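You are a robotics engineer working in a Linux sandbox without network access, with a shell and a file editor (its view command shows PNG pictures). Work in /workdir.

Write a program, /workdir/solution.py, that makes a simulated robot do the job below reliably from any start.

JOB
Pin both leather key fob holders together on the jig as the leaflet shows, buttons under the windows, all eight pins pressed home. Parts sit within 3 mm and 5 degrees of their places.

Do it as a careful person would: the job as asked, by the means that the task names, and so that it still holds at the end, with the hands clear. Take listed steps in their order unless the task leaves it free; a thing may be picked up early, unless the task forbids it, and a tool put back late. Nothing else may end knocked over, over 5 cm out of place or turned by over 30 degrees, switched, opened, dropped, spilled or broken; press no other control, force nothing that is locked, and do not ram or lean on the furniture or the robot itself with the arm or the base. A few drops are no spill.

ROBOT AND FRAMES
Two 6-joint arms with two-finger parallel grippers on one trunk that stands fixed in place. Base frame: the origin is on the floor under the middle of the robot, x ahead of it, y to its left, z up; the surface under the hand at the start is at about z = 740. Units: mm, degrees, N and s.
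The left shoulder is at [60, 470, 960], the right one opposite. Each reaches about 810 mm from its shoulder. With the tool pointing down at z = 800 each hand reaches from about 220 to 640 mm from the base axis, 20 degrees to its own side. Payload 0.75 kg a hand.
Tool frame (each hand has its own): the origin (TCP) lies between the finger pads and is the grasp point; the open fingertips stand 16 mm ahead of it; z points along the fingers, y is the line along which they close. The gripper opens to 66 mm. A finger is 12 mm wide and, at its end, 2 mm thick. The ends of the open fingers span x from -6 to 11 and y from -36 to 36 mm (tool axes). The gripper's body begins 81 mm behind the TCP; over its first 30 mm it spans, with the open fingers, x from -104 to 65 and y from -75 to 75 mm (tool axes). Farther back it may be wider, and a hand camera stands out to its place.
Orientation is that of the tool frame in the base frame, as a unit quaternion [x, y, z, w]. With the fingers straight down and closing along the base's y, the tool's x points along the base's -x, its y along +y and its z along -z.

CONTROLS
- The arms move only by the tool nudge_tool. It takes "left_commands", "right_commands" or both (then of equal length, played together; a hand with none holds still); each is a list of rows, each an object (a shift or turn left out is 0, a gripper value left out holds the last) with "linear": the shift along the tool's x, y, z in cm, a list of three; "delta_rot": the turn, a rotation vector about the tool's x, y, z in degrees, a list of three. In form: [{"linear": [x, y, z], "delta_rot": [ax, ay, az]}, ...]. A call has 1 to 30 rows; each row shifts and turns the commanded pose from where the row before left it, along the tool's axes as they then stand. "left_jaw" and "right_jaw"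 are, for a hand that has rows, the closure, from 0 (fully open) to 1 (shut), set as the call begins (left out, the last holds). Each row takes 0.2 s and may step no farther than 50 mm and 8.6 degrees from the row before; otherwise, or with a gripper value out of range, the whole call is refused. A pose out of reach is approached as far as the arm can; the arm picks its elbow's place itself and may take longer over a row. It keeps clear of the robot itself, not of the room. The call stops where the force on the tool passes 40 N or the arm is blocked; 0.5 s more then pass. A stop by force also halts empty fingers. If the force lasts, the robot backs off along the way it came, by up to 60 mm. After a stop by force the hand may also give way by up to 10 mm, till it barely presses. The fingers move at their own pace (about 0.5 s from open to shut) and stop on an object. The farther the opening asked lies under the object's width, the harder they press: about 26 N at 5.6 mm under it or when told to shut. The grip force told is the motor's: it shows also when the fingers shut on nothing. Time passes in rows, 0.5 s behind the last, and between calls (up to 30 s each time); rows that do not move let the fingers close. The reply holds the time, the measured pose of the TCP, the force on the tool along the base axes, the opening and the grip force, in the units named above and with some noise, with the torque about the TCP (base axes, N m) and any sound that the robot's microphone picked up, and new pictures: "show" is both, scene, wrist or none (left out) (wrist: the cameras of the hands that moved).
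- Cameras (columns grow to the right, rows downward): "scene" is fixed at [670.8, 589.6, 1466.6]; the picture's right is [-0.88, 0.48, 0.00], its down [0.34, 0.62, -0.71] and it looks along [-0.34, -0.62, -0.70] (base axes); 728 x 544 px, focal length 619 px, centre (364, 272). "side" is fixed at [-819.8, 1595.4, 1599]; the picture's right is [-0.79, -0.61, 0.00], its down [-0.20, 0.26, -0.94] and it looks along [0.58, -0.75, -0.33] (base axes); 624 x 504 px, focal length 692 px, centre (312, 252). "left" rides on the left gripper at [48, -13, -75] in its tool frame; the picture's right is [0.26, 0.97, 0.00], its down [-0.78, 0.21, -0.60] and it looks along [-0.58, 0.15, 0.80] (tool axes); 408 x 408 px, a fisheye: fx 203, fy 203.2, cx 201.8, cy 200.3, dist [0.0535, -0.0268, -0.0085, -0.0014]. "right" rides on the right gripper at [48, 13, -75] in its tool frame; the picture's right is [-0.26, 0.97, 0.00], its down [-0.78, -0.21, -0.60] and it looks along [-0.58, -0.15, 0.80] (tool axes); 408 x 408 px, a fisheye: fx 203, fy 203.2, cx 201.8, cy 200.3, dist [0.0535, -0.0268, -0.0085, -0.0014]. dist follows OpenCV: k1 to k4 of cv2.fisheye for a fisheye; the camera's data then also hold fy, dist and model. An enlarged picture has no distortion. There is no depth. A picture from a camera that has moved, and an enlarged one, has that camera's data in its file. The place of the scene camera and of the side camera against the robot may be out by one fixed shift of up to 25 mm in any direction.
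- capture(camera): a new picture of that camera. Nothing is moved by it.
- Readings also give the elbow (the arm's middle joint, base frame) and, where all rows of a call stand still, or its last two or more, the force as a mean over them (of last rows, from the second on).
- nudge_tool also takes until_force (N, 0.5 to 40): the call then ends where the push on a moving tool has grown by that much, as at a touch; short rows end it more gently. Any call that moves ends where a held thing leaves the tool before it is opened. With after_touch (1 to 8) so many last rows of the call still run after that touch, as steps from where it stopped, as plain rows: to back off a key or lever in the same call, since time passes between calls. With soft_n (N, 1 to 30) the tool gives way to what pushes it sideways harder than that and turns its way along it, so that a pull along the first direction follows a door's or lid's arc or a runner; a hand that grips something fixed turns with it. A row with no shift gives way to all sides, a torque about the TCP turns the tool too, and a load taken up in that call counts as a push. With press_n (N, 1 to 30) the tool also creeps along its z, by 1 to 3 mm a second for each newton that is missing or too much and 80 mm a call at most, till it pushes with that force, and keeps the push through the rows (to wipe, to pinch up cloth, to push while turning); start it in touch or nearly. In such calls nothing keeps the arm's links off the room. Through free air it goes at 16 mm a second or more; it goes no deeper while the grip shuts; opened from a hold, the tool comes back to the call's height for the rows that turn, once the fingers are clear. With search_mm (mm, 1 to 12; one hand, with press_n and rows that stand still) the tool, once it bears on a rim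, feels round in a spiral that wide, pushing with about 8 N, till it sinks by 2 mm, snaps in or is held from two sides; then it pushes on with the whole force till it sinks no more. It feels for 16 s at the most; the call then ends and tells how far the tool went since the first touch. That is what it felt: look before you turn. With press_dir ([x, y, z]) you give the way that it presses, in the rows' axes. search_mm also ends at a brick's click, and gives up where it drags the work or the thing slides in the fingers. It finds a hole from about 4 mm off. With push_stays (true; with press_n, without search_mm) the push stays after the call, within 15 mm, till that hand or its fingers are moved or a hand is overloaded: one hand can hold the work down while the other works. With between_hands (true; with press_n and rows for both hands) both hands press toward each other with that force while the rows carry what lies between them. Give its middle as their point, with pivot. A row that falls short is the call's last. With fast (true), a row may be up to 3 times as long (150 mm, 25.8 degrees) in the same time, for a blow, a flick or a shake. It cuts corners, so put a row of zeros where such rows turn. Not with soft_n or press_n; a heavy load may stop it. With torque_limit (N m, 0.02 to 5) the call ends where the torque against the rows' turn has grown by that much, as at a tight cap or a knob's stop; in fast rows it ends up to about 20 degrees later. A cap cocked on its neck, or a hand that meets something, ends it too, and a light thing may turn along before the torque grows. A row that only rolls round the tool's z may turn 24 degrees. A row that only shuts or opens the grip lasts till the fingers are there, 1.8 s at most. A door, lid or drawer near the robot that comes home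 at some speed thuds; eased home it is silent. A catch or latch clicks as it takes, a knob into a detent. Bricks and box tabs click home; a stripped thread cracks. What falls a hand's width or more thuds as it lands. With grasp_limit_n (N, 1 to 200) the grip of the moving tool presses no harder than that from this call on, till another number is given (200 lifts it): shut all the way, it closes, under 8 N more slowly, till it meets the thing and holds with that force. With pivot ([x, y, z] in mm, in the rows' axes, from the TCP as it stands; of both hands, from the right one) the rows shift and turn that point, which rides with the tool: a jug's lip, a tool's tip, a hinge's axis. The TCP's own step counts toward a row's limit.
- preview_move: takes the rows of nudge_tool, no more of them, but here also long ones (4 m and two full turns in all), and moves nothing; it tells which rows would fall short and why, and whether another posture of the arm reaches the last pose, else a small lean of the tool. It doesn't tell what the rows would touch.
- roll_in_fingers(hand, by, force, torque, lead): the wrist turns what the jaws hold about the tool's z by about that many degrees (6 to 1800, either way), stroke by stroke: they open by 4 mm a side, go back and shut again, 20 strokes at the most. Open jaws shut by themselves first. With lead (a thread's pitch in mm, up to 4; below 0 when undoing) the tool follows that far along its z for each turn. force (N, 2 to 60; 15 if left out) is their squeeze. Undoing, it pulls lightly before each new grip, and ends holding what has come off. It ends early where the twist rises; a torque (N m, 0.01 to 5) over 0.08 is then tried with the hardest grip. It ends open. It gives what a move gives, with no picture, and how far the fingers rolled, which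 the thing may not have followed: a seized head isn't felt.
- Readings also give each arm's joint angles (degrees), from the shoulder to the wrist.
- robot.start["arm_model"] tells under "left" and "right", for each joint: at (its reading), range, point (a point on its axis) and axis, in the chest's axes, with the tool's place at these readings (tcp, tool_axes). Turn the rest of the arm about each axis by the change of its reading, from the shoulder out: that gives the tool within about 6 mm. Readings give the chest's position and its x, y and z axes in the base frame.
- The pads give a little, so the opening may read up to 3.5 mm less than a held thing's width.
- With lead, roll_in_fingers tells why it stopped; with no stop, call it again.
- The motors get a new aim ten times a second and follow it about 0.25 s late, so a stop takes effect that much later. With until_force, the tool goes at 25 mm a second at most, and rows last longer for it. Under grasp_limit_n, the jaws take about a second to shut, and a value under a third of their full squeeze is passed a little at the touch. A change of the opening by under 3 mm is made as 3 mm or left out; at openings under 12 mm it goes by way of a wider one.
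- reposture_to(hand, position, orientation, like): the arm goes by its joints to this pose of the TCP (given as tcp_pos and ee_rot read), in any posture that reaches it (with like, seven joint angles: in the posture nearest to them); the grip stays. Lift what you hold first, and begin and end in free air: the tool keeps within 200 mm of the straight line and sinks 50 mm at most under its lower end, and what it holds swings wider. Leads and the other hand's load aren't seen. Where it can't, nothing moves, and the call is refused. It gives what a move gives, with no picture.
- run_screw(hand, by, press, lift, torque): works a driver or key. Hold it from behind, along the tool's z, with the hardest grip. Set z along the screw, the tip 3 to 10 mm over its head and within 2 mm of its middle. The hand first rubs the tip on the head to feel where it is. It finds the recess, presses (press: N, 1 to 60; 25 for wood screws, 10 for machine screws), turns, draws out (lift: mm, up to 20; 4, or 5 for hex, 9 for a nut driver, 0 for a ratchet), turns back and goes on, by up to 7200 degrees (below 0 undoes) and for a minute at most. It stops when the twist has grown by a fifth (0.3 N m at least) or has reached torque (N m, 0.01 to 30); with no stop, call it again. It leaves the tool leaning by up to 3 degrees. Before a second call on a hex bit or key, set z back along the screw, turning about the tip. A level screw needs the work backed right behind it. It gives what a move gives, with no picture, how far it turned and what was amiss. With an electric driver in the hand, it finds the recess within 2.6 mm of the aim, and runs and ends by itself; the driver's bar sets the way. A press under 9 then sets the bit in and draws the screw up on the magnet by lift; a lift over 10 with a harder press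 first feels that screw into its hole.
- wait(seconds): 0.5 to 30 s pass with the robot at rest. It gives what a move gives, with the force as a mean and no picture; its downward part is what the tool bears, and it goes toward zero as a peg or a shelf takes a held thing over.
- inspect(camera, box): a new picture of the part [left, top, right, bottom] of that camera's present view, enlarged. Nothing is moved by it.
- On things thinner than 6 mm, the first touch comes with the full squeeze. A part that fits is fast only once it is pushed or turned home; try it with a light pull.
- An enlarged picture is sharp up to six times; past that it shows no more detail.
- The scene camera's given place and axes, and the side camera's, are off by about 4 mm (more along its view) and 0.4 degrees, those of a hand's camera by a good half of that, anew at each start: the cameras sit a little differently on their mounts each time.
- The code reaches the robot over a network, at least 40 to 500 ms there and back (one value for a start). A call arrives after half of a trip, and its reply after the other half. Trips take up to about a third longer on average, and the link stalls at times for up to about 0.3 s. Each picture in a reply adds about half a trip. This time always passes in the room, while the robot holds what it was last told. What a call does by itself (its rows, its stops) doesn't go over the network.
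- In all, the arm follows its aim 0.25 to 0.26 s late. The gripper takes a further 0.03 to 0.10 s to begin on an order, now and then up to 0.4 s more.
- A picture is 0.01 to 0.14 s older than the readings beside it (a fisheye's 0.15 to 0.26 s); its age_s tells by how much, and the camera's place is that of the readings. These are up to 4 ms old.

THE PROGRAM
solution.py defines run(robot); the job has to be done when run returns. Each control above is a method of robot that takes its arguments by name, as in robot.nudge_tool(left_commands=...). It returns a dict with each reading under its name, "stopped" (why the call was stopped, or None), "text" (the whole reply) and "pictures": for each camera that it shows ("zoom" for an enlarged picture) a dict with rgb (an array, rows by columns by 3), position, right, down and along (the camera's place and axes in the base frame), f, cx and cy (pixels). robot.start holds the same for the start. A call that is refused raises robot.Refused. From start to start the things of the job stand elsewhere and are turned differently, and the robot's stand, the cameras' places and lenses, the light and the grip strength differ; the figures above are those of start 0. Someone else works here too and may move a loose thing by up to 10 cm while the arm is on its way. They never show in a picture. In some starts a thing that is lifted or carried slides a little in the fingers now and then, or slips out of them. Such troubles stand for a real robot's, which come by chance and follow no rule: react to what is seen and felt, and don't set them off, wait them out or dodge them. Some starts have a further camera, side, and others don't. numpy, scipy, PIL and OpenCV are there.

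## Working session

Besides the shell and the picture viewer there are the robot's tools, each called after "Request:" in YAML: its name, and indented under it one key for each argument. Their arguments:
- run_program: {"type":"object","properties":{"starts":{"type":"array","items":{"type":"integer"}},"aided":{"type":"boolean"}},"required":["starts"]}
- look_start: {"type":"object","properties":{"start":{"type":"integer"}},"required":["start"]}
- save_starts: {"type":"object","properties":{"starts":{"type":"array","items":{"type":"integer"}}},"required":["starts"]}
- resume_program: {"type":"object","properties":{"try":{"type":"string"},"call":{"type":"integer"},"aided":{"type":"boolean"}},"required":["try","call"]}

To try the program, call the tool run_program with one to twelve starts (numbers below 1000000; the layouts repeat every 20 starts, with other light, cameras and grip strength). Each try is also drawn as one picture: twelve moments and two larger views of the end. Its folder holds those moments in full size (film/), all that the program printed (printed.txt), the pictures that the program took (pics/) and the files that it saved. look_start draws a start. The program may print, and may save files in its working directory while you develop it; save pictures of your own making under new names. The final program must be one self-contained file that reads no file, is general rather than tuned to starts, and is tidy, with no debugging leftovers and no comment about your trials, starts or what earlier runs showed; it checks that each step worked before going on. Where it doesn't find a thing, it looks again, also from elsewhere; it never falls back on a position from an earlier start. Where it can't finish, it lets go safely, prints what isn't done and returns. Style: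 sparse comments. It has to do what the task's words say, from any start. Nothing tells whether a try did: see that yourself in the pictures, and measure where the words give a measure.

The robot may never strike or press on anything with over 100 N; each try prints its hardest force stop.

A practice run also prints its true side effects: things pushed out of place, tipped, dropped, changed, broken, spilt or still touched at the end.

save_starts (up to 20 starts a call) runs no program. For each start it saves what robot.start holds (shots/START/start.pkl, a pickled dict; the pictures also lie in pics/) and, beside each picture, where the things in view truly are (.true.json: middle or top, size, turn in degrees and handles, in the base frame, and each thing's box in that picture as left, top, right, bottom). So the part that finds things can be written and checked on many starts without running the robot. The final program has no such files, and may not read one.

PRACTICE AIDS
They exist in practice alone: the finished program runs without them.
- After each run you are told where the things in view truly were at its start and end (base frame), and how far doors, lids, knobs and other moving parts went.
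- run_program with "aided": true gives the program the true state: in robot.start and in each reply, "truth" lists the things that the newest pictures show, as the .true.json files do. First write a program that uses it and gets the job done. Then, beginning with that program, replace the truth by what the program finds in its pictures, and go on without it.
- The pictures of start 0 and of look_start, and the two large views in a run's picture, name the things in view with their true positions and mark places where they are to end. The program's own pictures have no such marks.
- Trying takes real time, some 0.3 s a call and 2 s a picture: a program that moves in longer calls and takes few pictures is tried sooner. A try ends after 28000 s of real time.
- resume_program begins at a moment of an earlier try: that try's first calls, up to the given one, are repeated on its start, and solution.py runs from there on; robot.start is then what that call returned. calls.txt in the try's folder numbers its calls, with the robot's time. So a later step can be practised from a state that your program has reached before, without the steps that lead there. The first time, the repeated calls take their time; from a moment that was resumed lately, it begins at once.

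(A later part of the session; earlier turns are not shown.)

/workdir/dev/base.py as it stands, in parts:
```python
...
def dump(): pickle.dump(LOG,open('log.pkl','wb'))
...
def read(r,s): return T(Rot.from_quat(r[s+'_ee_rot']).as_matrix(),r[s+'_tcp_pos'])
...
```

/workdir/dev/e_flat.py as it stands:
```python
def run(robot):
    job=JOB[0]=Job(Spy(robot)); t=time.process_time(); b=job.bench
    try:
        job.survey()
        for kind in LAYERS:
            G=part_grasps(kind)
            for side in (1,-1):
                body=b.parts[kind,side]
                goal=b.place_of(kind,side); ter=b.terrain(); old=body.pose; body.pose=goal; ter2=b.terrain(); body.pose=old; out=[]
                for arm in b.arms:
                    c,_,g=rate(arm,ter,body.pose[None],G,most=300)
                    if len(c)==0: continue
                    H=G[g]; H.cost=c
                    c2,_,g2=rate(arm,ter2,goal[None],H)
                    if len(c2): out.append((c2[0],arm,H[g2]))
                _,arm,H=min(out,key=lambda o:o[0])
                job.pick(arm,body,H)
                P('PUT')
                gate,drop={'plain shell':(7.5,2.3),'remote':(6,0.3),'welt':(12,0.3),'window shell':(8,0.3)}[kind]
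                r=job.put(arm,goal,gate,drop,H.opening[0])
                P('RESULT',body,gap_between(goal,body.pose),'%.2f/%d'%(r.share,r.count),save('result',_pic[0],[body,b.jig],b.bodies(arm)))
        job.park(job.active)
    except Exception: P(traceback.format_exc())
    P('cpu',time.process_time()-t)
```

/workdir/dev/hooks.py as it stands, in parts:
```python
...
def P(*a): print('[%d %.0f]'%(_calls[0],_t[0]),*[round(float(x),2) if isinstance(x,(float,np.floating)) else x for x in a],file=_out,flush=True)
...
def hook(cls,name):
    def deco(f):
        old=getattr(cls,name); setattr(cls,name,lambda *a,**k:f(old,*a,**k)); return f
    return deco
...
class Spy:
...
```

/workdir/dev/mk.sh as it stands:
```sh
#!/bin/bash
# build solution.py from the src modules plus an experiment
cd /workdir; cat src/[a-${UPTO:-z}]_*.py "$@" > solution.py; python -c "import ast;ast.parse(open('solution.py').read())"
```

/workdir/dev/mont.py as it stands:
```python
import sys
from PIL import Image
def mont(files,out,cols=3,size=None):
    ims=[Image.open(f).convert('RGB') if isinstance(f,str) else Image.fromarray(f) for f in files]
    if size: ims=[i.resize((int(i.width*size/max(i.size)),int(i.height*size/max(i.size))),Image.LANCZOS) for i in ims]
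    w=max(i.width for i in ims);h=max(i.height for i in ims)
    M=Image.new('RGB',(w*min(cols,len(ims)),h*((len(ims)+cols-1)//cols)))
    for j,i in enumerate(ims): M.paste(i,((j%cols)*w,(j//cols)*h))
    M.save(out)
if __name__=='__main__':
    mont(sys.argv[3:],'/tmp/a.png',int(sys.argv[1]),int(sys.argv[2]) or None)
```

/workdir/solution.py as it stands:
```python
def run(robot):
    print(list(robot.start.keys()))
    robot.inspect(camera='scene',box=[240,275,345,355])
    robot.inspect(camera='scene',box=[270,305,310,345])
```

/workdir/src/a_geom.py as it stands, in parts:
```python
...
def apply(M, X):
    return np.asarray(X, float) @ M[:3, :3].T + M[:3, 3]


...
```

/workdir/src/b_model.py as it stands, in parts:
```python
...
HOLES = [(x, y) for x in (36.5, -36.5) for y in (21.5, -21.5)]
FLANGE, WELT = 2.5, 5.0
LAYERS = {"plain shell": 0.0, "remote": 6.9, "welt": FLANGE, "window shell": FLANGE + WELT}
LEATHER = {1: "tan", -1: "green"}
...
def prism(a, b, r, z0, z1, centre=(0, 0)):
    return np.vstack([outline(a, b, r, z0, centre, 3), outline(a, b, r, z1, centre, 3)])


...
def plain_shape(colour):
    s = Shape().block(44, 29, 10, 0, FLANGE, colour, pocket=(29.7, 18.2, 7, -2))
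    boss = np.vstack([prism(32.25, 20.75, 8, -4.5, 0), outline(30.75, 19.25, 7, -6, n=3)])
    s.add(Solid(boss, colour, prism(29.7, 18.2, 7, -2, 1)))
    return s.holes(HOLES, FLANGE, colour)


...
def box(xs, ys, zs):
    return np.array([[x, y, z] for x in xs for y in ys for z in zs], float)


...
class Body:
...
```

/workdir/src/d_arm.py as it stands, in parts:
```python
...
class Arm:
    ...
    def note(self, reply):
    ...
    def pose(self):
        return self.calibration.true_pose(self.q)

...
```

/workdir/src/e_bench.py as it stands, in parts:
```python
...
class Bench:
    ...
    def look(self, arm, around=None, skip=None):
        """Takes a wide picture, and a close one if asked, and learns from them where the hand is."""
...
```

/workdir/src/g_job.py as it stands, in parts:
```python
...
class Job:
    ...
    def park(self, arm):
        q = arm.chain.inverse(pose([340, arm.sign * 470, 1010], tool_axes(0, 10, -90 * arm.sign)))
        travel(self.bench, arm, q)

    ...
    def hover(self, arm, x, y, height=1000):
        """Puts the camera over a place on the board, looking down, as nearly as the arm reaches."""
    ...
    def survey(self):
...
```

View /workdir/start0/pics/000_scene.png

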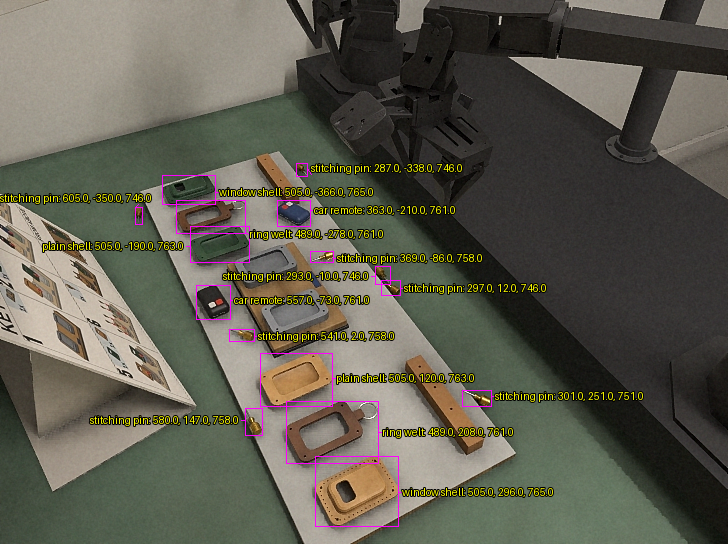

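```bash
cd /workdir && python - <<'E'
import re
s=open('src/b_model.py').read()
s=s.replace('''FLANGE, WELT = 2.5, 5.0
LAYERS = {"plain shell": 0.0, "remote": 6.9, "welt": FLANGE, "window shell": FLANGE + WELT}''','''SEAT, FLANGE, WELT = 1.3, 2.5, 5.0
LAYERS = {"plain shell": SEAT, "remote": SEAT + 6.9, "welt": SEAT + FLANGE, "window shell": SEAT + FLANGE + WELT}''')
open('src/b_model.py','w').write(s)
s=open('dev/e_flat.py').read()
s=s.replace("'plain shell':(7.5,2.3)","'plain shell':(6.5,2.6)").replace("'remote':(6,0.3),'welt':(12,0.3),'window shell':(8,0.3)","'remote':(6,1.0),'welt':(12,1.0),'window shell':(8,1.0)")
s=s.replace("                _,arm,H=min(out","                if not out: P('NO PLAN',body); continue\n                _,arm,H=min(out")
open('dev/e_flat.py','w').write(s)
E
dev/mk.sh dev/hooks.py dev/e_flat.py
```

```text
(no output)
```

Request:
run_program:
  starts: [1,2]
  aided: true

```text
start 1: the program ran to its end; ended at 670 s after 452 calls; force stops 0; side effects: none; picture: runs/021_start1/film.png
truly, at the start (base frame, mm): plain shell middle [505.0, 120.0, 763.0], turned 0.0 degrees; car remote middle [407.0, 118.0, 761.0], turned 128.0 degrees; ring welt middle [488.0, 208.0, 761.0], turned 0.0 degrees; window shell middle [505.0, 296.0, 765.0], turned 0.0 degrees; plain shell middle [505.0, -190.0, 763.0], turned 0.0 degrees; car remote middle [370.0, -185.0, 761.0], turned 0.0 degrees; ring welt middle [489.0, -278.0, 761.0], turned 0.0 degrees; window shell middle [505.0, -366.0, 765.0], turned 0.0 degrees; stitching pin middle [325.0, -29.0, 758.0], turned 43.0 degrees; stitching pin middle [295.0, -31.0, 746.0], turned 76.0 degrees; stitching pin middle [377.0, 297.0, 758.0], turned -39.0 degrees; stitching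 pin middle [321.0, 257.0, 758.0], turned -34.0 degrees; stitching pin middle [350.0, -106.0, 758.0], turned 59.0 degrees; stitching pin middle [347.0, -221.0, 758.0], turned 72.0 degrees; stitching pin middle [377.0, -224.0, 758.0], turned 66.0 degrees; stitching pin middle [295.0, -311.0, 750.0], turned -36.0 degrees
truly, at the end (base frame, mm): plain shell middle [461.0, 21.0, 783.0], turned 0.0 degrees; car remote middle [461.0, 22.0, 791.0], turned 0.0 degrees; ring welt middle [444.0, 21.0, 790.0], turned 0.0 degrees; window shell middle [461.0, 22.0, 798.0], turned 0.0 degrees; plain shell middle [461.0, -91.0, 783.0], turned 0.0 degrees; car remote middle [462.0, -90.0, 791.0], turned 0.0 degrees; ring welt middle [445.0, -91.0, 790.0], turned 0.0 degrees; window shell middle [462.0, -91.0, 798.0], turned 1.0 degrees; stitching pin middle [325.0, -29.0, 758.0], turned 43.0 degrees; stitching pin middle [295.0, -31.0, 746.0], turned 76.0 degrees; stitching pin middle [377.0, 297.0, 758.0], turned -39.0 degrees; stitching pin middle [321.0, 257.0, 758.0], turned -34.0 degrees; stitching pin middle [350.0, -106.0, 758.0], turned 59.0 degrees; stitching pin middle [347.0, -221.0, 758.0], turned 72.0 degrees; stitching pin middle [377.0, -224.0, 758.0], turned 66.0 degrees; stitching pin middle [295.0, -310.0, 750.0], turned -41.0 degrees

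start 2: the program ran to its end; ended at 672 s after 392 calls; force stops 0; side effects: none; picture: runs/021_start2/film.png
truly, at the start (base frame, mm): plain shell middle [555.0, 120.0, 763.0], turned 0.0 degrees; car remote middle [615.0, -90.0, 761.0], turned 153.0 degrees; ring welt middle [539.0, 208.0, 761.0], turned 0.0 degrees; window shell middle [555.0, 296.0, 765.0], turned 0.0 degrees; plain shell middle [555.0, -190.0, 763.0], turned 0.0 degrees; car remote middle [448.0, -187.0, 761.0], turned -21.0 degrees; ring welt middle [539.0, -278.0, 761.0], turned 0.0 degrees; window shell middle [555.0, -366.0, 765.0], turned 0.0 degrees; stitching pin middle [432.0, 302.0, 758.0], turned 31.0 degrees; stitching pin middle [380.0, 340.0, 758.0], turned 67.0 degrees; stitching pin middle [412.0, 149.0, 758.0], turned -41.0 degrees; stitching pin middle [628.0, 280.0, 758.0], turned 48.0 degrees; stitching pin middle [404.0, -130.0, 758.0], turned 31.0 degrees; stitching pin middle [441.0, -297.0, 758.0], turned 105.0 degrees; stitching pin middle [413.0, -25.0, 758.0], turned 98.0 degrees; stitching pin middle [376.0, -94.0, 758.0], turned -16.0 degrees
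truly, at the end (base frame, mm): plain shell middle [511.0, 21.0, 783.0], turned 0.0 degrees; car remote middle [615.0, -90.0, 761.0], turned 153.0 degrees; ring welt middle [494.0, 20.0, 790.0], turned 0.0 degrees; window shell middle [511.0, 21.0, 798.0], turned 0.0 degrees; plain shell middle [511.0, -91.0, 783.0], turned 0.0 degrees; car remote middle [511.0, -91.0, 791.0], turned 0.0 degrees; ring welt middle [494.0, -91.0, 790.0], turned 0.0 degrees; window shell middle [511.0, -91.0, 798.0], turned 0.0 degrees; stitching pin middle [433.0, 301.0, 758.0], turned -49.0 degrees; stitching pin middle [381.0, 339.0, 758.0], turned -11.0 degrees; stitching pin middle [413.0, 150.0, 758.0], turned 41.0 degrees; stitching pin middle [630.0, 279.0, 758.0], turned -32.0 degrees; stitching pin middle [405.0, -131.0, 758.0], turned -51.0 degrees; stitching pin middle [443.0, -296.0, 758.0], turned 24.0 degrees; stitching pin middle [415.0, -25.0, 758.0], turned 17.0 degrees; stitching pin middle [376.0, -92.0, 758.0], turned 73.0 degrees
```

```bash
cd /workdir && for s in 1 2; do echo == $s; sed -n '/PICK/,$p' runs/021_start$s/dbg.txt | grep -E 'PICK|RESULT|NO PLAN|!!|cpu|Trace|Error' | sed 's/  */ /g'; done; sed -n '/PICK/,$p' runs/021_start1/dbg.txt | grep -vE 'reg |sharp|jaws' | sed 's/  */ /g' | sed -n 30,100p
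```

```text
== 1
[60 85] PICK left tan plain shell at [ 35. 155. 765.] rot [0. 0. 0.] head 0 tilt 25 camz 0.4 width [58.] [66.] cost [1.]
[99 144] RESULT tan plain shell [ 0.88 -0.37 0.14 0.51 -0.06 0.44] 0.93/532 o047_result.jpg
[99 144] PICK right green plain shell at [ 35. -155. 765.] rot [0. 0. 0.] head 0 tilt 25 camz 0.4 width [58.] [66.] cost [1.]
[136 200] RESULT green plain shell [ 0.01 -0.1 -0.21 -0.2 0.19 0.09] 0.92/540 o059_result.jpg
[136 200] PICK left black remote at [-63.1 152.47 760.63] rot [ 0.22 -0.49 127.96] head 127 tilt 15 camz 0.3 width [35.] [49.] cost [1.63]
[192 281] RESULT black remote [ 0.62 -0.23 -1.19 0.1 0.08 -0.64] 0.91/325 o074_result.jpg
[192 281] PICK right blue remote at [-100.28 -149.7 760.7 ] rot [-0.73 -0.28 -0.26] head -3 tilt 15 camz 0.3 width [35.] [49.] cost [1.4]
[256 370] RESULT blue remote [ 0.02 -0.33 -1.52 -1.49 -0.74 0.46] 0.96/345 o092_result.jpg
[256 370] PICK left brown welt at [ 35. 243. 759.] rot [0. 0. 0.] head 0 tilt 25 camz 0.4 width [58.] [66.] cost [1.03]
[303 439] RESULT brown welt [-0.01 -0.21 -0.26 0.28 -0.45 0.02] 0.84/438 o104_result.jpg
[303 439] PICK right brown welt at [ 35. -243. 759.] rot [0. 0. 0.] head 0 tilt 20 camz 0.3 width [58.] [66.] cost [1.22]
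[344 504] RESULT brown welt [-0.61 -0.3 -0.7 -0.15 -0.19 -0.06] 0.78/413 o116_result.jpg
[344 504] PICK left tan window shell at [ 35. 331. 759.] rot [0. 0. 0.] head 0 tilt 20 camz 0.3 width [41.5] [55.5] cost [0.45]
[409 597] RESULT tan window shell [ 0.55 0.32 0.52 0.15 -0.5 -0.27] 0.94/463 o128_result.jpg
[409 597] PICK right green window shell at [ 35. -331. 759.] rot [0. 0. 0.] head 0 tilt 20 camz 0.3 width [41.5] [55.5] cost [0.84]
[450 661] RESULT green window shell [-0.2 -0.09 -0.35 -0.32 -0.26 0.18] 0.89/440 o140_result.jpg
[452 670] cpu 26.73
== 2
[99 184] PICK left tan plain shell at [ 35. 155. 765.] rot [0. 0. 0.] head 0 tilt 40 camz 0.6 width [58.] [66.] cost [1.72]
[139 241] RESULT tan plain shell [-0.02 -0.11 0.17 0.77 0.12 -0.16] 0.85/477 o059_result.jpg
[139 241] PICK right green plain shell at [ 35. -155. 765.] rot [0. 0. 0.] head 0 tilt 25 camz 0.4 width [58.] [66.] cost [1.]
[184 316] RESULT green plain shell [ 0.25 -0.38 -0.12 -0.22 0.2 -0.54] 0.89/491 o071_result.jpg
[184 316] NO PLAN black remote
[184 316] PICK right blue remote at [ -71.77 -153.25 760.7 ] rot [ 0.31 0.07 -20.89] head -20 tilt 25 camz 0.4 width [35.] [49.] cost [0.]
[221 369] RESULT blue remote [ 0.34 0.26 -1.49 -0.88 -0.44 0.04] 0.91/319 o083_result.jpg
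[221 369] PICK left brown welt at [ 35. 243. 759.] rot [0. 0. 0.] head 0 tilt 35 camz 0.6 width [58.] [66.] cost [1.51]
[260 438] RESULT brown welt [-0.4 -0.49 -0.55 0.29 0.39 0.12] 0.80/440 o095_result.jpg
[260 438] PICK right brown welt at [ 35. -243. 759.] rot [0. 0. 0.] head 0 tilt 20 camz 0.3 width [58.] [66.] cost [1.24]
[298 504] RESULT brown welt [ 0.59 -0.17 -0.68 -0.09 -0.21 0.2 ] 0.78/397 o107_result.jpg
[298 504] PICK left tan window shell at [ 35. 331. 759.] rot [0. 0. 0.] head 0 tilt 25 camz 0.4 width [41.5] [55.5] cost [0.04]
[340 578] RESULT tan window shell [ 0.49 -0.32 0.45 0.44 -0.1 -0.14] 0.87/406 o119_result.jpg
[340 578] PICK right green window shell at [ 35. -331. 759.] rot [0. 0. 0.] head 0 tilt 20 camz 0.3 width [41.5] [55.5] cost [0.9]
[390 661] RESULT green window shell [-0.61 -0.3 -0.35 -0.49 -0.08 -0.1 ] 0.89/435 o134_result.jpg
[392 672] cpu 37.36
[142 218] refit [ 0.2 1.02 0.28 -0.37 0.18 -0.03] 1.00/370 o061_refit.jpg
[146 224] home_in (1.2,) [-1.25 -2.7 14.24] -> [-0.47 0.31 -0.02] 4 calls True dF [ 4.9 -5.1 1.35]
[149 226] refit [ 0.03 -0.33 0.22 -0.25 0.03 0. ] 1.00/381 o063_refit.jpg
[152 230] home_in (1.2, 0.6) [-0.6 0.73 13.49] -> [0.28 0.14 0.19] 3 calls True dF [ 0.49 -0.47 -0.5 ]
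[154 234] PUT
[158 240] hold moved [-0.28 0.1 -0.05 -0.04 0.28 0.01] 0.90/354 gap 33.7 o065_hold.jpg
[158 240] hold moved [-0. 0. 0. -0.01 -0. -0. ] 0.90/353 gap 33.7 o066_hold.jpg
[160 244] home_in (0.7,) [ 1.95 -0.53 14.3 ] -> [0.32 0.15 0.89] 2 calls True dF [ 3.5 -4.01 0.1 ]
[163 246] hold moved [-0.08 0.03 0.18 -0.03 -0.15 0.05] 0.90/350 gap 33.7 o068_hold.jpg
[163 246] hold moved [-0.01 0. 0.01 -0.01 -0.02 0. ] 0.90/352 gap 33.7 o069_hold.jpg
[166 251] home_in (0.7,) [ 0.36 -0.19 10.27] -> [-0.43 -0.29 0.26] 2 calls True dF [-1.7 0.3 0.4]
[169 253] hold moved [ 0.04 -0. -0.06 -0.04 0.12 -0.06] 0.88/346 gap 33.7 o071_hold.jpg
[169 253] hold moved [-0. 0. 0. -0.01 -0.01 -0. ] 0.88/346 gap 33.7 o072_hold.jpg
[183 270] home_in (0.35, 0.8) [ 0.13 -0.26 1.47] -> [ 0.56 -0.46 0.75] 14 calls False dF [-0.86 0.63 -0.71]
[184 272] home_in (0.35, 0.8) [ 0.56 -0.46 0.75] -> [ 0.14 -0.08 0.13] 1 calls True dF [ 7. -7.5 0.2]
[187 276] home_in (0.5, 0.8, False) [ 0.43 -0.66 3.84] -> [-0.31 -0.42 0.4 ] 2 calls True dF [-1. 0.6 0.9]
[192 281] RESULT black remote [ 0.62 -0.23 -1.19 0.1 0.08 -0.64] 0.91/325 o074_result.jpg
[192 281] PICK right blue remote at [-100.28 -149.7 760.7 ] rot [-0.73 -0.28 -0.26] head -3 tilt 15 camz 0.3 width [35.] [49.] cost [1.4]
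[199 300] refit [-0.04 -0.58 0.56 0.53 0.16 0.19] 0.98/365 o076_refit.jpg
[202 306] home_in (1.2,) [ 0.56 4.13 17.37] -> [-0.13 -0.12 0.57] 3 calls True dF [0.72 0.18 0.57]
[205 307] refit [ 0.13 -0.37 0.29 0.03 0.04 0.1 ] 0.99/378 o078_refit.jpg
[208 312] home_in (1.2, 0.6) [-0.13 -0.16 14.57] -> [-0.11 -0.64 -0.42] 3 calls True dF [-0.21 0.98 1.08]
[210 316] PUT
[214 320] hold moved [ 0.29 0.18 -0.3 -1.16 1.23 -0.18] 0.78/309 gap 33.7 o080_hold.jpg
[214 320] hold moved [-0. 0.05 -0. -0.35 0.01 -0.1 ] 0.78/310 gap 33.7 o081_hold.jpg
[217 326] home_in (0.7,) [-1.47 -0.72 5.49] -> [-0.4 0.03 1.21] 2 calls True dF [-2. -2.2 1.2]
[220 327] hold moved [-0.11 0.02 0.25 -0.04 -0.11 -0.2 ] 0.81/317 gap 33.7 o083_hold.jpg
[220 327] hold moved [ 0.02 0. -0. -0.02 0.06 0.01] 0.80/315 gap 33.7 o084_hold.jpg
[224 334] home_in (0.7,) [ 0.26 -1.31 5.88] -> [0.03 0.42 0.47] 3 calls True dF [1.2 2.7 3.2]
[227 335] hold moved [ 0.02 -0.01 -0.01 -0.02 0.1 0.04] 0.77/303 gap 33.7 o086_hold.jpg
[227 335] hold moved [ 0. 0. -0. -0. 0.01 0. ] 0.77/302 gap 33.7 o087_hold.jpg
[230 341] home_in (0.7,) [ 0.05 -0.93 6.91] -> [-0.19 -0.22 0.84] 2 calls True dF [2.5 1.8 2.7]
[233 342] hold moved [-0.02 0. 0.01 0.06 -0.02 0.01] 0.79/310 gap 33.7 o089_hold.jpg
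[233 342] hold moved [-0. 0.01 -0.01 -0. -0.03 -0.02] 0.80/314 gap 33.7 o090_hold.jpg
[241 353] home_in (0.35, 0.8) [-0.42 -0.24 1.89] -> [-0.06 0.29 0.14] 8 calls True dF [-1.5 -1. 0.73]
[251 365] home_in (0.5, 0.8, False) [0.35 0.78 4.6 ] -> [0.33 0.2 0.78] 9 calls True dF [1. 3.4 0.2]
[256 370] RESULT blue remote [ 0.02 -0.33 -1.52 -1.49 -0.74 0.46] 0.96/345 o092_result.jpg
[256 370] PICK left brown welt at [ 35. 243. 759.] rot [0. 0. 0.] head 0 tilt 25 camz 0.4 width [58.] [66.] cost [1.03]
[263 389] refit [ 0.13 0.04 -0.17 0.18 -0.07 -0.03] 0.79/430 o094_refit.jpg
[266 394] home_in (1.2,) [-4.03 -0.87 14.91] -> [ 0.16 -0.14 1.07] 3 calls True dF [-0.96 0.89 0.43]
[269 396] refit [-0.05 -0.25 0.03 0.02 -0.13 0. ] 0.81/449 o096_refit.jpg
[273 402] home_in (1.2, 0.6) [ 0.6 -0.21 7.05] -> [ 0.11 -0.62 0.56] 4 calls True dF [ 3.55 -2.67 -1.28]
[275 405] PUT
[279 410] hold moved [ 0.71 0.09 0.45 -0.52 0.21 0.08] 0.77/428 gap 56.8 o098_hold.jpg
[279 410] hold moved [ 0.01 -0. 0.01 -0.05 -0.04 -0.03] 0.77/426 gap 56.8 o099_hold.jpg
[283 417] home_in (0.7,) [ 3.69 2.1 12.27] -> [ 0.57 0.32 -0.21] 4 calls True dF [-0.58 0.19 0.48]
[286 418] hold moved [-0.03 -0.03 -0.03 -0.14 0.12 -0.07] 0.75/417 gap 56.8 o101_hold.jpg
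[286 418] hold moved [-0. -0. -0. -0.02 0.01 -0.01] 0.75/417 gap 56.8 o102_hold.jpg
[289 423] home_in (0.35, 0.8) [0.94 0.22 1.29] -> [ 0.09 0.32 -0.29] 3 calls True dF [0.23 0.3 0.4 ]
[298 435] home_in (0.5, 0.8, False) [ 0.13 -0.98 0.93] -> [ 0.4 -0.29 0.07] 8 calls True dF [ 1.8 -2.4 -0.5]
[303 439] RESULT brown welt [-0.01 -0.21 -0.26 0.28 -0.45 0.02] 0.84/438 o104_result.jpg
[303 439] PICK right brown welt at [ 35. -243. 759.] rot [0. 0. 0.] head 0 tilt 20 camz 0.3 width [58.] [66.] cost [1.22]
[310 460] refit [-0.1 0.19 -0.1 -0.06 -0.14 -0.06] 0.83/452 o106_refit.jpg
[312 464] home_in (1.2,) [ 0.18 2.46 15.99] -> [-0.13 0.81 1.29] 2 calls True dF [-0.06 -0.36 -0.77]
[315 465] refit [ 0.06 -0.09 -0.04 0.06 -0.05 0.04] 0.81/438 o108_refit.jpg
[321 474] home_in (1.2, 0.6) [0.13 0.71 7.66] -> [-0.47 -0.13 -0.26] 6 calls True dF [ 4.11 2.69 -1.07]
[323 477] PUT
[327 482] hold moved [-0.21 0.01 -0.33 -0.3 0.34 -0.01] 0.82/440 gap 56.8 o110_hold.jpg
[327 482] hold moved [-0. -0. -0.01 -0.05 0.02 -0.01] 0.82/441 gap 56.8 o111_hold.jpg
[330 487] home_in (0.7,) [ 0.35 -3.13 7.65] -> [0.45 0.26 1.17] 2 calls True dF [-0.3 -1.8 -0.9]
[333 489] hold moved [ 0.02 0.02 -0.01 0.01 -0.01 -0. ] 0.84/448 gap 56.8 o113_hold.jpg
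[333 489] hold moved [ 0. -0. 0. -0. -0. -0.] 0.85/453 gap 56.8 o114_hold.jpg
[337 494] home_in (0.35, 0.8) [0.35 0.68 2.18] -> [ 0.25 -0.07 0.39] 4 calls True dF [-0.4 0.58 -0.72]
[339 499] home_in (0.5, 0.8, False) [0.96 1.46 3.65] -> [-0.4 0.31 -0.21] 1 calls True dF [ 1.6 2.8 -0.4]
[344 504] RESULT brown welt [-0.61 -0.3 -0.7 -0.15 -0.19 -0.06] 0.78/413 o116_result.jpg
[344 504] PICK left tan window shell at [ 35. 331. 759.] rot [0. 0. 0.] head 0 tilt 20 camz 0.3 width [41.5] [55.5] cost [0.45]
[351 523] refit [ 0.04 0.09 0.46 0.2 -0.34 -0. ] 0.95/463 o118_refit.jpg
[354 528] home_in (1.2,) [-1.26 -1.66 13.42] -> [-0.73 0.45 -0.9 ] 3 calls True dF [-0.26 0.21 -0.53]
[357 530] refit [-0.03 0.04 0.04 0.16 -0.07 0.03] 0.91/439 o120_refit.jpg
[360 534] home_in (1.2, 0.6) [-0.28 0.12 9.01] -> [ 0.09 -0.38 -0.32] 3 calls True dF [-0.18 -0.19 0.26]
[362 538] PUT
```

View /workdir/runs/021_start1/film.png

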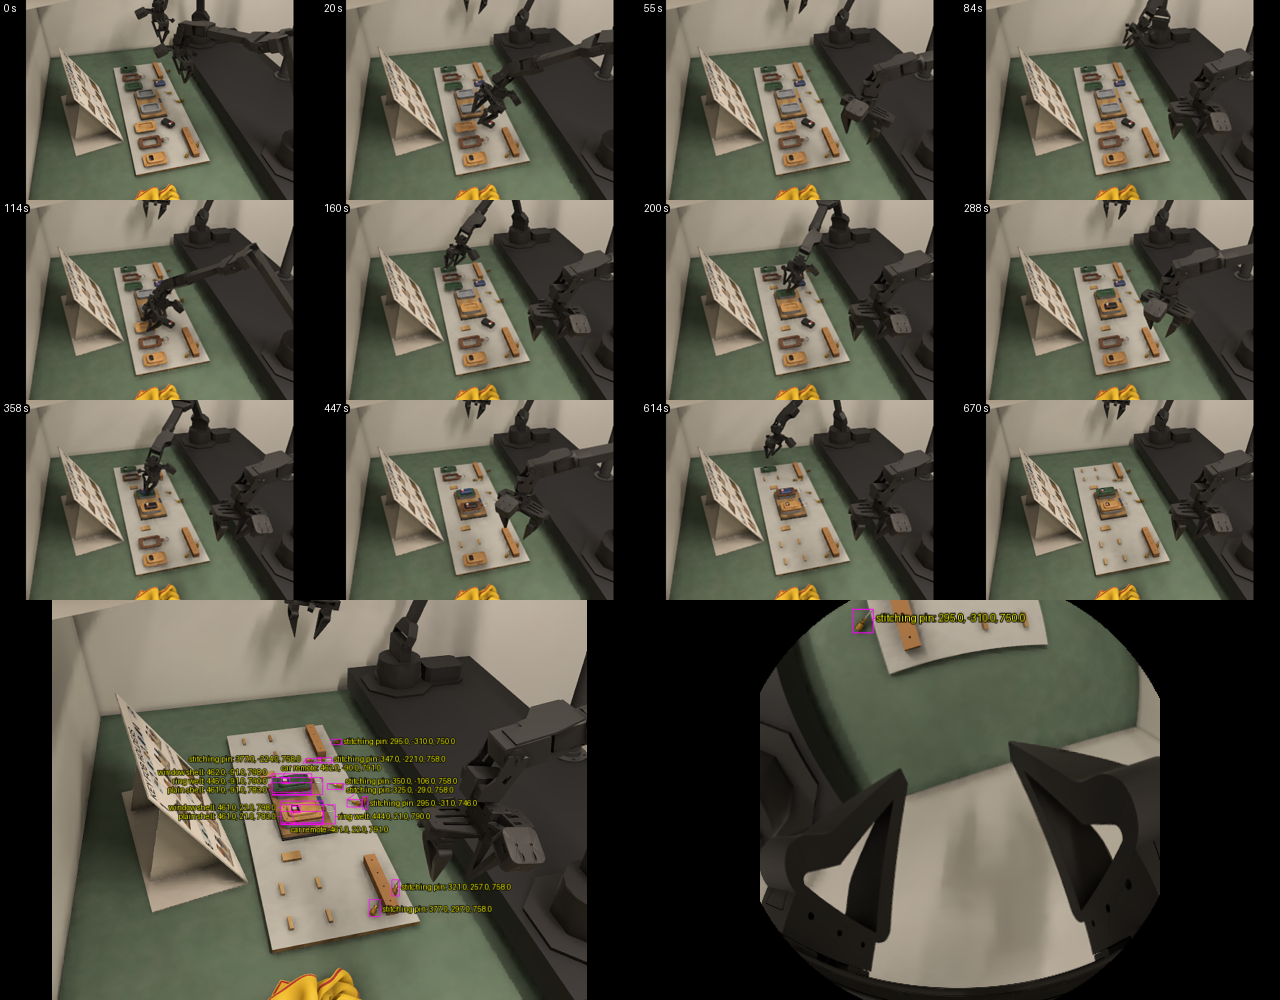

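```bash
cd /workdir && ls runs/021_start1/pics | tail -30 | tr '\n' ' '; grep -n 'reg ' runs/021_start1/dbg.txt | tail -14; python dev/mont.py 3 408 runs/021_start1/o1{17,19,27,28,29,40}_*.jpg
```

```text
410_zoom.json 410_zoom.png 418_left.json 418_left.png 419_zoom.json 419_zoom.png 454_left.json 454_left.png 455_zoom.json 455_zoom.png 462_right.json 462_right.png 463_zoom.json 463_zoom.png 468_right.json 468_right.png 469_zoom.json 469_zoom.png 477_right.json 477_right.png 478_zoom.json 478_zoom.png 486_right.json 486_right.png 487_zoom.json 487_zoom.png 497_right.json 497_right.png 498_zoom.json 498_zoom.png 176:[314 465]   reg right [ 0.12 -0.19  0.32 -0.06 -0.02  0.04] 0.88/260 o107_reg.jpg
181:[326 482]   reg right [-0.39  0.13 -0.04  0.03  0.01 -0.13] 0.82/380 o109_reg.jpg
186:[332 489]   reg right [-0.23  0.14  0.17  0.07  0.03 -0.07] 0.80/359 o112_reg.jpg
193:[343 504]   reg right [-0.12 -0.69  0.48 -0.01  0.03 -0.23] 0.82/420 o115_reg.jpg
197:[350 523]   reg left [ 0.24  0.53 -0.19  0.11 -0.01 -0.03] 0.92/169 o117_reg.jpg
200:[356 530]   reg left [ 0.19 -0.19  0.04  0.01 -0.05 -0.05] 0.93/166 o119_reg.jpg
205:[365 543]   reg left [-0.16  0.1  -0.1   0.03  0.01  0.01] 0.80/257 o121_reg.jpg
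210:[373 552]   reg left [-0.36  0.    0.2   0.01  0.05 -0.  ] 0.84/285 o124_reg.jpg
219:[408 597]   reg left [ 0.21 -0.04 -0.07 -0.01  0.01 -0.07] 0.86/393 o127_reg.jpg
223:[415 616]   reg right [ 0.61 -0.31  0.56 -0.12 -0.12  0.17] 0.93/166 o129_reg.jpg
226:[421 623]   reg right [ 0.22 -0.04  0.18  0.04 -0.04 -0.09] 0.96/164 o131_reg.jpg
231:[430 637]   reg right [0.17 0.23 0.1  0.07 0.03 0.02] 0.74/230 o133_reg.jpg
236:[438 647]   reg right [ 0.09  0.04  0.18  0.02  0.02 -0.  ] 0.72/235 o136_reg.jpg
243:[449 661]   reg right [-0.25 -0.24  0.61 -0.06  0.01 -0.03] 0.77/346 o139_reg.jpg
```

View /tmp/a.png

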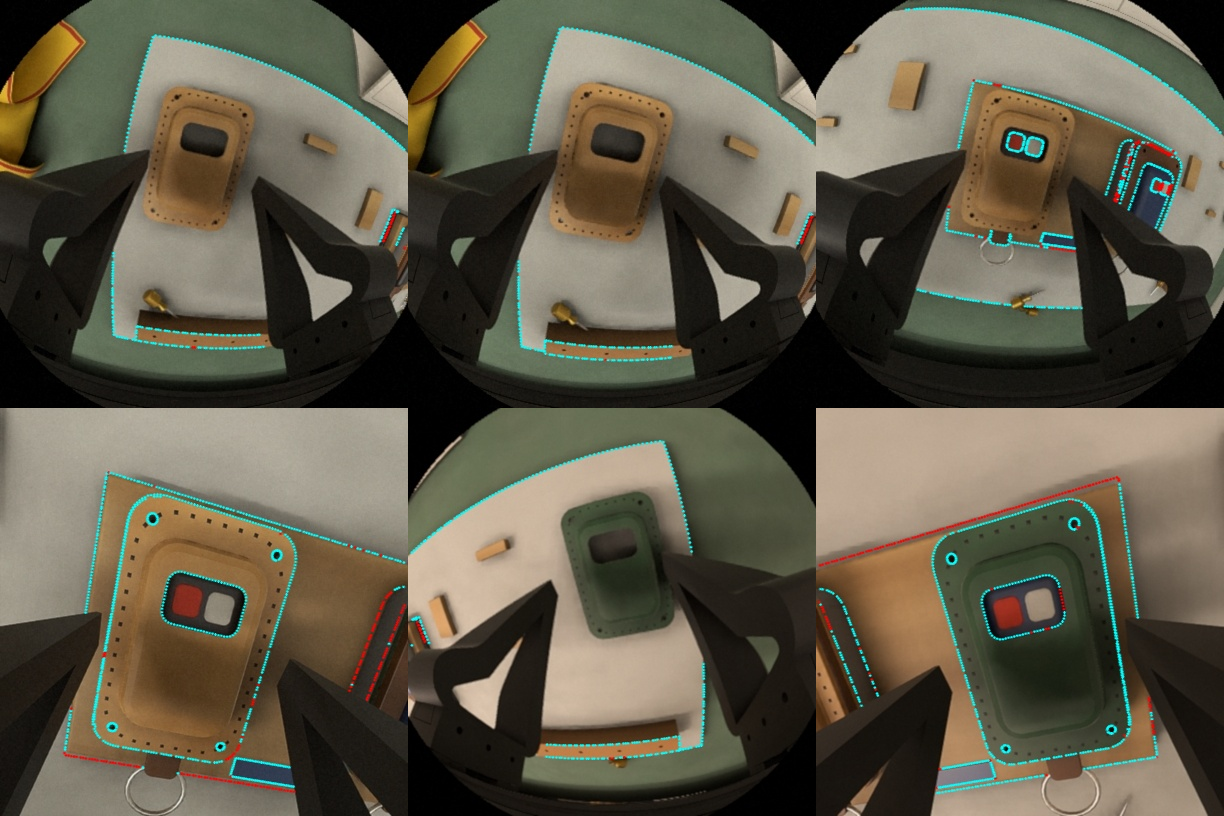

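```bash
cd /workdir && python - <<'E'
s=open('src/b_model.py').read()
s=s.replace('''SEAT, FLANGE, WELT = 1.3, 2.5, 5.0
LAYERS = {"plain shell": SEAT, "remote": SEAT + 6.9, "welt": SEAT + FLANGE, "window shell": SEAT + FLANGE + WELT}''','''FLANGE, WELT = 2.5, 5.0
LAYERS = {"plain shell": 1.2, "remote": 6.8, "welt": 3.4, "window shell": 8.7}''')
s=s.replace("pocket=(29.7, 18.2, 7, -2))","pocket=(29.7, 18.2, 7, -3.3))").replace("prism(29.7, 18.2, 7, -2, 1)","prism(29.7, 18.2, 7, -3.3, 1)")
open('src/b_model.py','w').write(s)
E
cat >> dev/hooks.py <<'E'

_views=[]
def snapshot(job):
    b=job.bench
    st=dict(call=_calls[0],fixed=[x.pose for x in b.fixed],leaflet=b.leaflet.pose,platform=b.platform.pose,
      loose=[(x.kind,x.side,x.pose) for x in b.loose],active=b.arms.index(job.active) if job.active else None,
      arms=[dict(x=a.calibration.x,P=a.calibration.P,camera=a.camera,sag=a.sag,play=a.play,command=a.command,chain=dict(a.chain.__dict__),
                 lens={k:v for k,v in a.lens.__dict__.items() if k!='rgb'},held=b.loose.index(a.held) if a.held else None,hold=a.hold) for a in b.arms])
    pickle.dump(st,open('ck%04d.pkl'%_calls[0],'wb')); P('CHECKPOINT')
    pickle.dump(_views,open('views.pkl','wb'))
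def restore(robot,st):
    spy=Spy(robot); start=dict(robot.start); _calls[0]=st['call']
    dummy=dict(rgb=np.zeros((408,408,3)),f=200,cx=200,cy=200,right=[1,0,0],down=[0,1,0],along=[0,0,1],position=[0,0,0])
    start['pictures']={'left':dummy,'right':dummy}; spy.start=start
    job=JOB[0]=Job(spy); b=job.bench
    for x,M in zip(b.fixed,st['fixed']): x.pose=M
    b.leaflet.pose,b.platform.pose,b.loose=st['leaflet'],st['platform'],[]
    for k,s,M in st['loose']:
        x=Body('pin',b.pin_shape,M,s) if k=='pin' else b.parts[k,s]; x.pose=M; b.loose.append(x)
    for a,d in zip(b.arms,st['arms']):
        a.chain.__dict__.update(d['chain']); a.lens.__dict__.update(d['lens']); a.q=None; a.note(start)
        a.calibration.x,a.calibration.P,a.camera,a.sag,a.play,a.command,a.hold=d['x'],d['P'],d['camera'],d['sag'],d['play'],d['command'],d['hold']
        a.held=None if d['held'] is None else b.loose[d['held']]
    job.active=None if st['active'] is None else b.arms[st['active']]
    return job
@hook(Bench,'look')
def _(old,self,arm,*a):
    r=old(self,arm,*a)
    _views.append(dict(call=_calls[0],side=arm.side,views=[dict(v.__dict__,rgb=cv2.imencode('.jpg',v.rgb.astype(np.uint8),[1,97])[1]) for v in r] if KEEP[0] else None,
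        bodies=[(x.kind,x.side,x.pose.copy()) for x in self.bodies(arm)],gap=arm.gap,T=arm.pose)); return r
KEEP=[False]
E
cat > dev/res.sh <<'E'
#!/bin/bash
# dev/res.sh RUNDIR CALL script : build solution.py that resumes from a checkpoint
cd /workdir; python - "$1" "$2" > /tmp/_state.py <<'X'
import sys,base64,zlib
print("import base64,zlib\nSTATE=pickle.loads(zlib.decompress(base64.b64decode(%r)))"%base64.b64encode(zlib.compress(open('%s/ck%04d.pkl'%(sys.argv[1],int(sys.argv[2])),'rb').read())))
X
shift; shift; dev/mk.sh dev/hooks.py /tmp/_state.py "$@"
E
chmod +x dev/res.sh
python - <<'E'
s=open('/workdir/dev/e_flat.py').read()
s=s.replace("        job.survey()\n","        KEEP[0]=True; job.survey(); snapshot(job)\n")
s=s.replace("        job.park(job.active)\n","""        snapshot(job)
        for arm in b.arms:
            job.hover(arm,20,arm.sign*240,930); b.look(arm,apply(b.board.pose,box((-20,90),(arm.sign*140,arm.sign*350),(755,))))
        job.park(job.active); snapshot(job)
""")
open('/workdir/dev/e_flat.py','w').write(s)
E
dev/mk.sh dev/hooks.py dev/e_flat.py
```

```text
(no output)
```

Request:
run_program:
  starts: [1,3,4]
  aided: true

```text
start 1: the program ran to its end; ended at 567 s after 366 calls; force stops 0; side effects: none; picture: runs/022_start1/film.png
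truly, at the start (base frame, mm): plain shell middle [505.0, 120.0, 763.0], turned 0.0 degrees; car remote middle [407.0, 118.0, 761.0], turned 128.0 degrees; ring welt middle [488.0, 208.0, 761.0], turned 0.0 degrees; window shell middle [505.0, 296.0, 765.0], turned 0.0 degrees; plain shell middle [505.0, -190.0, 763.0], turned 0.0 degrees; car remote middle [370.0, -185.0, 761.0], turned 0.0 degrees; ring welt middle [489.0, -278.0, 761.0], turned 0.0 degrees; window shell middle [505.0, -366.0, 765.0], turned 0.0 degrees; stitching pin middle [325.0, -29.0, 758.0], turned 43.0 degrees; stitching pin middle [295.0, -31.0, 746.0], turned 76.0 degrees; stitching pin middle [377.0, 297.0, 758.0], turned -39.0 degrees; stitching pin middle [321.0, 257.0, 758.0], turned -34.0 degrees; stitching pin middle [350.0, -106.0, 758.0], turned 59.0 degrees; stitching pin middle [347.0, -221.0, 758.0], turned 72.0 degrees; stitching pin middle [377.0, -224.0, 758.0], turned 66.0 degrees; stitching pin middle [295.0, -311.0, 750.0], turned -36.0 degrees
truly, at the end (base frame, mm): plain shell middle [461.0, 21.0, 783.0], turned 0.0 degrees; car remote middle [407.0, 118.0, 761.0], turned 128.0 degrees; ring welt middle [444.0, 21.0, 790.0], turned 0.0 degrees; window shell middle [461.0, 21.0, 798.0], turned 0.0 degrees; plain shell middle [461.0, -91.0, 783.0], turned 0.0 degrees; car remote middle [370.0, -185.0, 761.0], turned 0.0 degrees; ring welt middle [445.0, -91.0, 790.0], turned 0.0 degrees; window shell middle [461.0, -91.0, 798.0], turned 0.0 degrees; stitching pin middle [325.0, -29.0, 758.0], turned 43.0 degrees; stitching pin middle [295.0, -31.0, 746.0], turned 76.0 degrees; stitching pin middle [377.0, 297.0, 758.0], turned -39.0 degrees; stitching pin middle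 [321.0, 257.0, 758.0], turned -34.0 degrees; stitching pin middle [350.0, -106.0, 758.0], turned 59.0 degrees; stitching pin middle [347.0, -221.0, 758.0], turned 72.0 degrees; stitching pin middle [377.0, -224.0, 758.0], turned 66.0 degrees; stitching pin middle [295.0, -310.0, 750.0], turned -41.0 degrees

start 3: the program ran to its end; ended at 618 s after 394 calls; force stops 0; side effects: none; picture: runs/022_start3/film.png
truly, at the start (base frame, mm): plain shell middle [505.0, 120.0, 763.0], turned 0.0 degrees; car remote middle [390.0, 112.0, 761.0], turned -15.0 degrees; ring welt middle [489.0, 208.0, 761.0], turned 0.0 degrees; window shell middle [505.0, 296.0, 765.0], turned 0.0 degrees; plain shell middle [505.0, -190.0, 763.0], turned 0.0 degrees; car remote middle [345.0, -66.0, 761.0], turned -119.0 degrees; ring welt middle [489.0, -278.0, 761.0], turned 0.0 degrees; window shell middle [505.0, -366.0, 765.0], turned 0.0 degrees; stitching pin middle [343.0, 354.0, 751.0], turned 85.0 degrees; stitching pin middle [411.0, 328.0, 758.0], turned 5.0 degrees; stitching pin middle [283.0, 203.0, 746.0], turned -121.0 degrees; stitching pin middle [403.0, 279.0, 758.0], turned -73.0 degrees; stitching pin middle [599.0, -203.0, 746.0], turned -76.0 degrees; stitching pin middle [617.0, -331.0, 746.0], turned -178.0 degrees; stitching pin middle [387.0, -206.0, 758.0], turned 77.0 degrees; stitching pin middle [422.0, -405.0, 758.0], turned -29.0 degrees
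truly, at the end (base frame, mm): plain shell middle [461.0, 21.0, 783.0], turned 0.0 degrees; car remote middle [390.0, 112.0, 761.0], turned -15.0 degrees; ring welt middle [445.0, 21.0, 790.0], turned 1.0 degrees; window shell middle [461.0, 22.0, 798.0], turned 0.0 degrees; plain shell middle [461.0, -91.0, 783.0], turned 0.0 degrees; car remote middle [345.0, -66.0, 761.0], turned -119.0 degrees; ring welt middle [445.0, -91.0, 790.0], turned 1.0 degrees; window shell middle [460.0, -91.0, 798.0], turned 0.0 degrees; stitching pin middle [343.0, 354.0, 751.0], turned 98.0 degrees; stitching pin middle [411.0, 328.0, 758.0], turned 5.0 degrees; stitching pin middle [283.0, 203.0, 746.0], turned -121.0 degrees; stitching pin middle [403.0, 279.0, 758.0], turned -73.0 degrees; stitching pin middle [599.0, -203.0, 746.0], turned -76.0 degrees; stitching pin middle [617.0, -331.0, 746.0], turned -178.0 degrees; stitching pin middle [387.0, -206.0, 758.0], turned 77.0 degrees; stitching pin middle [422.0, -405.0, 758.0], turned -29.0 degrees

start 4: the program ran to its end; ended at 533 s after 412 calls; force stops 0; side effects: none; picture: runs/022_start4/film.png
truly, at the start (base frame, mm): plain shell middle [505.0, 120.0, 763.0], turned 0.0 degrees; car remote middle [421.0, 118.0, 761.0], turned -105.0 degrees; ring welt middle [489.0, 208.0, 761.0], turned 0.0 degrees; window shell middle [505.0, 296.0, 765.0], turned 0.0 degrees; plain shell middle [505.0, -190.0, 763.0], turned 0.0 degrees; car remote middle [396.0, -197.0, 761.0], turned 78.0 degrees; ring welt middle [489.0, -278.0, 761.0], turned 0.0 degrees; window shell middle [505.0, -366.0, 765.0], turned 0.0 degrees; stitching pin middle [334.0, -116.0, 758.0], turned -129.0 degrees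; stitching pin middle [399.0, 266.0, 758.0], turned 81.0 degrees; stitching pin middle [301.0, 59.0, 751.0], turned 131.0 degrees; stitching pin middle [603.0, 246.0, 760.0], turned 17.0 degrees; stitching pin middle [570.0, -318.0, 758.0], turned 86.0 degrees; stitching pin middle [370.0, -297.0, 758.0], turned -84.0 degrees; stitching pin middle [394.0, -254.0, 758.0], turned 108.0 degrees; stitching pin middle [320.0, -163.0, 758.0], turned -172.0 degrees
truly, at the end (base frame, mm): plain shell middle [461.0, 21.0, 783.0], turned 0.0 degrees; car remote middle [421.0, 118.0, 761.0], turned -105.0 degrees; ring welt middle [444.0, 22.0, 790.0], turned 0.0 degrees; window shell middle [460.0, 22.0, 798.0], turned 0.0 degrees; plain shell middle [461.0, -91.0, 783.0], turned 0.0 degrees; car remote middle [396.0, -197.0, 761.0], turned 78.0 degrees; ring welt middle [445.0, -91.0, 790.0], turned 0.0 degrees; window shell middle [505.0, -366.0, 765.0], turned 0.0 degrees; stitching pin middle [335.0, -117.0, 758.0], turned -49.0 degrees; stitching pin middle [401.0, 266.0, 758.0], turned 18.0 degrees; stitching pin middle [301.0, 59.0, 751.0], turned 128.0 degrees; stitching pin middle [603.0, 246.0, 760.0], turned 17.0 degrees; stitching pin middle [572.0, -318.0, 758.0], turned 19.0 degrees; stitching pin middle [372.0, -297.0, 758.0], turned -14.0 degrees; stitching pin middle [395.0, -253.0, 758.0], turned 41.0 degrees; stitching pin middle [320.0, -161.0, 758.0], turned 103.0 degrees
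```

```bash
cd /workdir && for s in 1 3 4; do echo == $s; grep -E 'CHECK|RESULT|NO PLAN|!!|cpu|Trace|Error|Trouble' runs/022_start$s/dbg.txt | sed 's/  */ /g'; done; tail -32 runs/022_start4/dbg.txt | cut -c1-200; ls -la runs/022_start1/*.pkl
```

```text
== 1
[55 81] CHECKPOINT
[93 140] RESULT tan plain shell [ 0.14 -0.39 0.13 0.53 0.12 0.05] 0.93/544 o042_result.jpg
[180 257] RESULT green plain shell [-0.15 -0.39 0.15 -0.29 0.07 -0.15] 0.90/532 o054_result.jpg
[180 257] NO PLAN black remote
[180 257] NO PLAN blue remote
[218 318] RESULT brown welt [-0.42 0.4 -0.21 0.27 -0.32 -0.13] 0.71/369 o066_result.jpg
[259 380] RESULT brown welt [-0.12 -0.14 -0.29 -0.19 -0.11 0.04] 0.83/434 o078_result.jpg
[306 451] RESULT tan window shell [ 0.73 0.35 0.54 0.57 -0.45 -0.23] 0.84/394 o090_result.jpg
[350 518] RESULT green window shell [-0.46 0.07 -0.07 -0.48 -0.11 0.03] 0.88/416 o102_result.jpg
[350 518] CHECKPOINT
[366 567] CHECKPOINT
[366 567] cpu 21.46
== 3
[97 156] CHECKPOINT
[142 212] RESULT tan plain shell [-0.3 -0.2 1.21 0.62 -2.37 0.31] 0.87/508 o057_result.jpg
[187 279] RESULT green plain shell [-0.15 -0.01 1.63 -0.14 -2.83 -0.53] 0.89/525 o069_result.jpg
[187 279] NO PLAN black remote
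[187 279] NO PLAN blue remote
[245 367] RESULT brown welt [ 0.2 0.3 0.1 0.13 -0.42 0.47] 0.73/365 o081_result.jpg
[284 429] RESULT brown welt [ 0.01 -0.14 0.23 0.06 -0.24 0.7 ] 0.87/450 o093_result.jpg
[327 495] RESULT tan window shell [ 0.65 1.07 0.94 0.48 -0.31 -0.02] 0.93/430 o105_result.jpg
[378 569] RESULT green window shell [ 0.04 0.04 1.05 -0.52 -0.62 -0.23] 0.92/422 o120_result.jpg
[378 569] CHECKPOINT
[394 618] CHECKPOINT
[394 618] cpu 28.01
== 4
[67 89] CHECKPOINT
[157 194] RESULT tan plain shell [ 0.67 -0.64 2.78 -2.64 -2. -0.27] 0.89/532 o048_result.jpg
[205 256] RESULT green plain shell [-0.13 0.26 0.01 -0.15 0.05 -0.21] 0.95/548 o063_result.jpg
[205 256] NO PLAN black remote
[205 256] NO PLAN blue remote
[287 362] RESULT brown welt [-0.5 1.23 -0.51 1.04 -0.25 -0.27] 0.71/335 o075_result.jpg
[367 463] RESULT brown welt [ 0.85 0.25 0.55 -0.07 -0.25 -0.24] 0.86/437 o090_result.jpg
[407 518] RESULT tan window shell [-0.09 0.94 0.49 0.45 -0.22 0.07] 0.88/401 o102_result.jpg
[412 533] Traceback (most recent call last):
 raise Trouble(f"the {arm.side} camera can't make out the bench")
<run_path>.Trouble: the right camera can't make out the bench
[412 533] cpu 28.67
  File "solution.py", line 1392, in pick
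    goal = self.steer(arm, see, PAD, gate, min(0.3 * (opening - grasp.width[0]), 1.2), 1.5)
  File "solution.py", line 1351, in steer
    T = see()
  File "solution.py", line 1384, in see
    views, before = bench.look(arm, lambda: corners_of(body, 4), body), body.pose
                    ~~~~~~~~~~^^^^^^^^^^^^^^^^^^^^^^^^^^^^^^^^^^^^^^^^
  File "solution.py", line 1447, in <lambda>
    old=getattr(cls,name); setattr(cls,name,lambda *a,**k:f(old,*a,**k)); return f
                                                          ~^^^^^^^^^^^^
  File "solution.py", line 1546, in _
    r=old(self,arm,*a)
  File "solution.py", line 1447, in <lambda>
    old=getattr(cls,name); setattr(cls,name,lambda *a,**k:f(old,*a,**k)); return f
                                                          ~^^^^^^^^^^^^
  File "solution.py", line 1518, in _
    q=arm.q; r=old(self,arm,*a); print('creep',arm.q-q,file=_jl); return r
               ~~~^^^^^^^^^^^^^
  File "solution.py", line 1030, in look
    self.register(arm, views, marks)
    ~~~~~~~~~~~~~^^^^^^^^^^^^^^^^^^^
  File "solution.py", line 1447, in <lambda>
    old=getattr(cls,name); setattr(cls,name,lambda *a,**k:f(old,*a,**k)); return f
                                                          ~^^^^^^^^^^^^
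  File "solution.py", line 1452, in _
    try: old(self,arm,views,marks)
         ~~~^^^^^^^^^^^^^^^^^^^^^^
  File "solution.py", line 1056, in register
    raise Trouble(f"the {arm.side} camera can't make out the bench")
<run_path>.Trouble: the right camera can't make out the bench

[412 533] cpu 28.67
-rw-r--r-- 1 agent agent   19069 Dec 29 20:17 runs/022_start1/ck0055.pkl
-rw-r--r-- 1 agent agent   19388 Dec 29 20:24 runs/022_start1/ck0350.pkl
-rw-r--r-- 1 agent agent   19388 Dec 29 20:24 runs/022_start1/ck0366.pkl
-rw-r--r-- 1 agent agent 4072166 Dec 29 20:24 runs/022_start1/views.pkl
```

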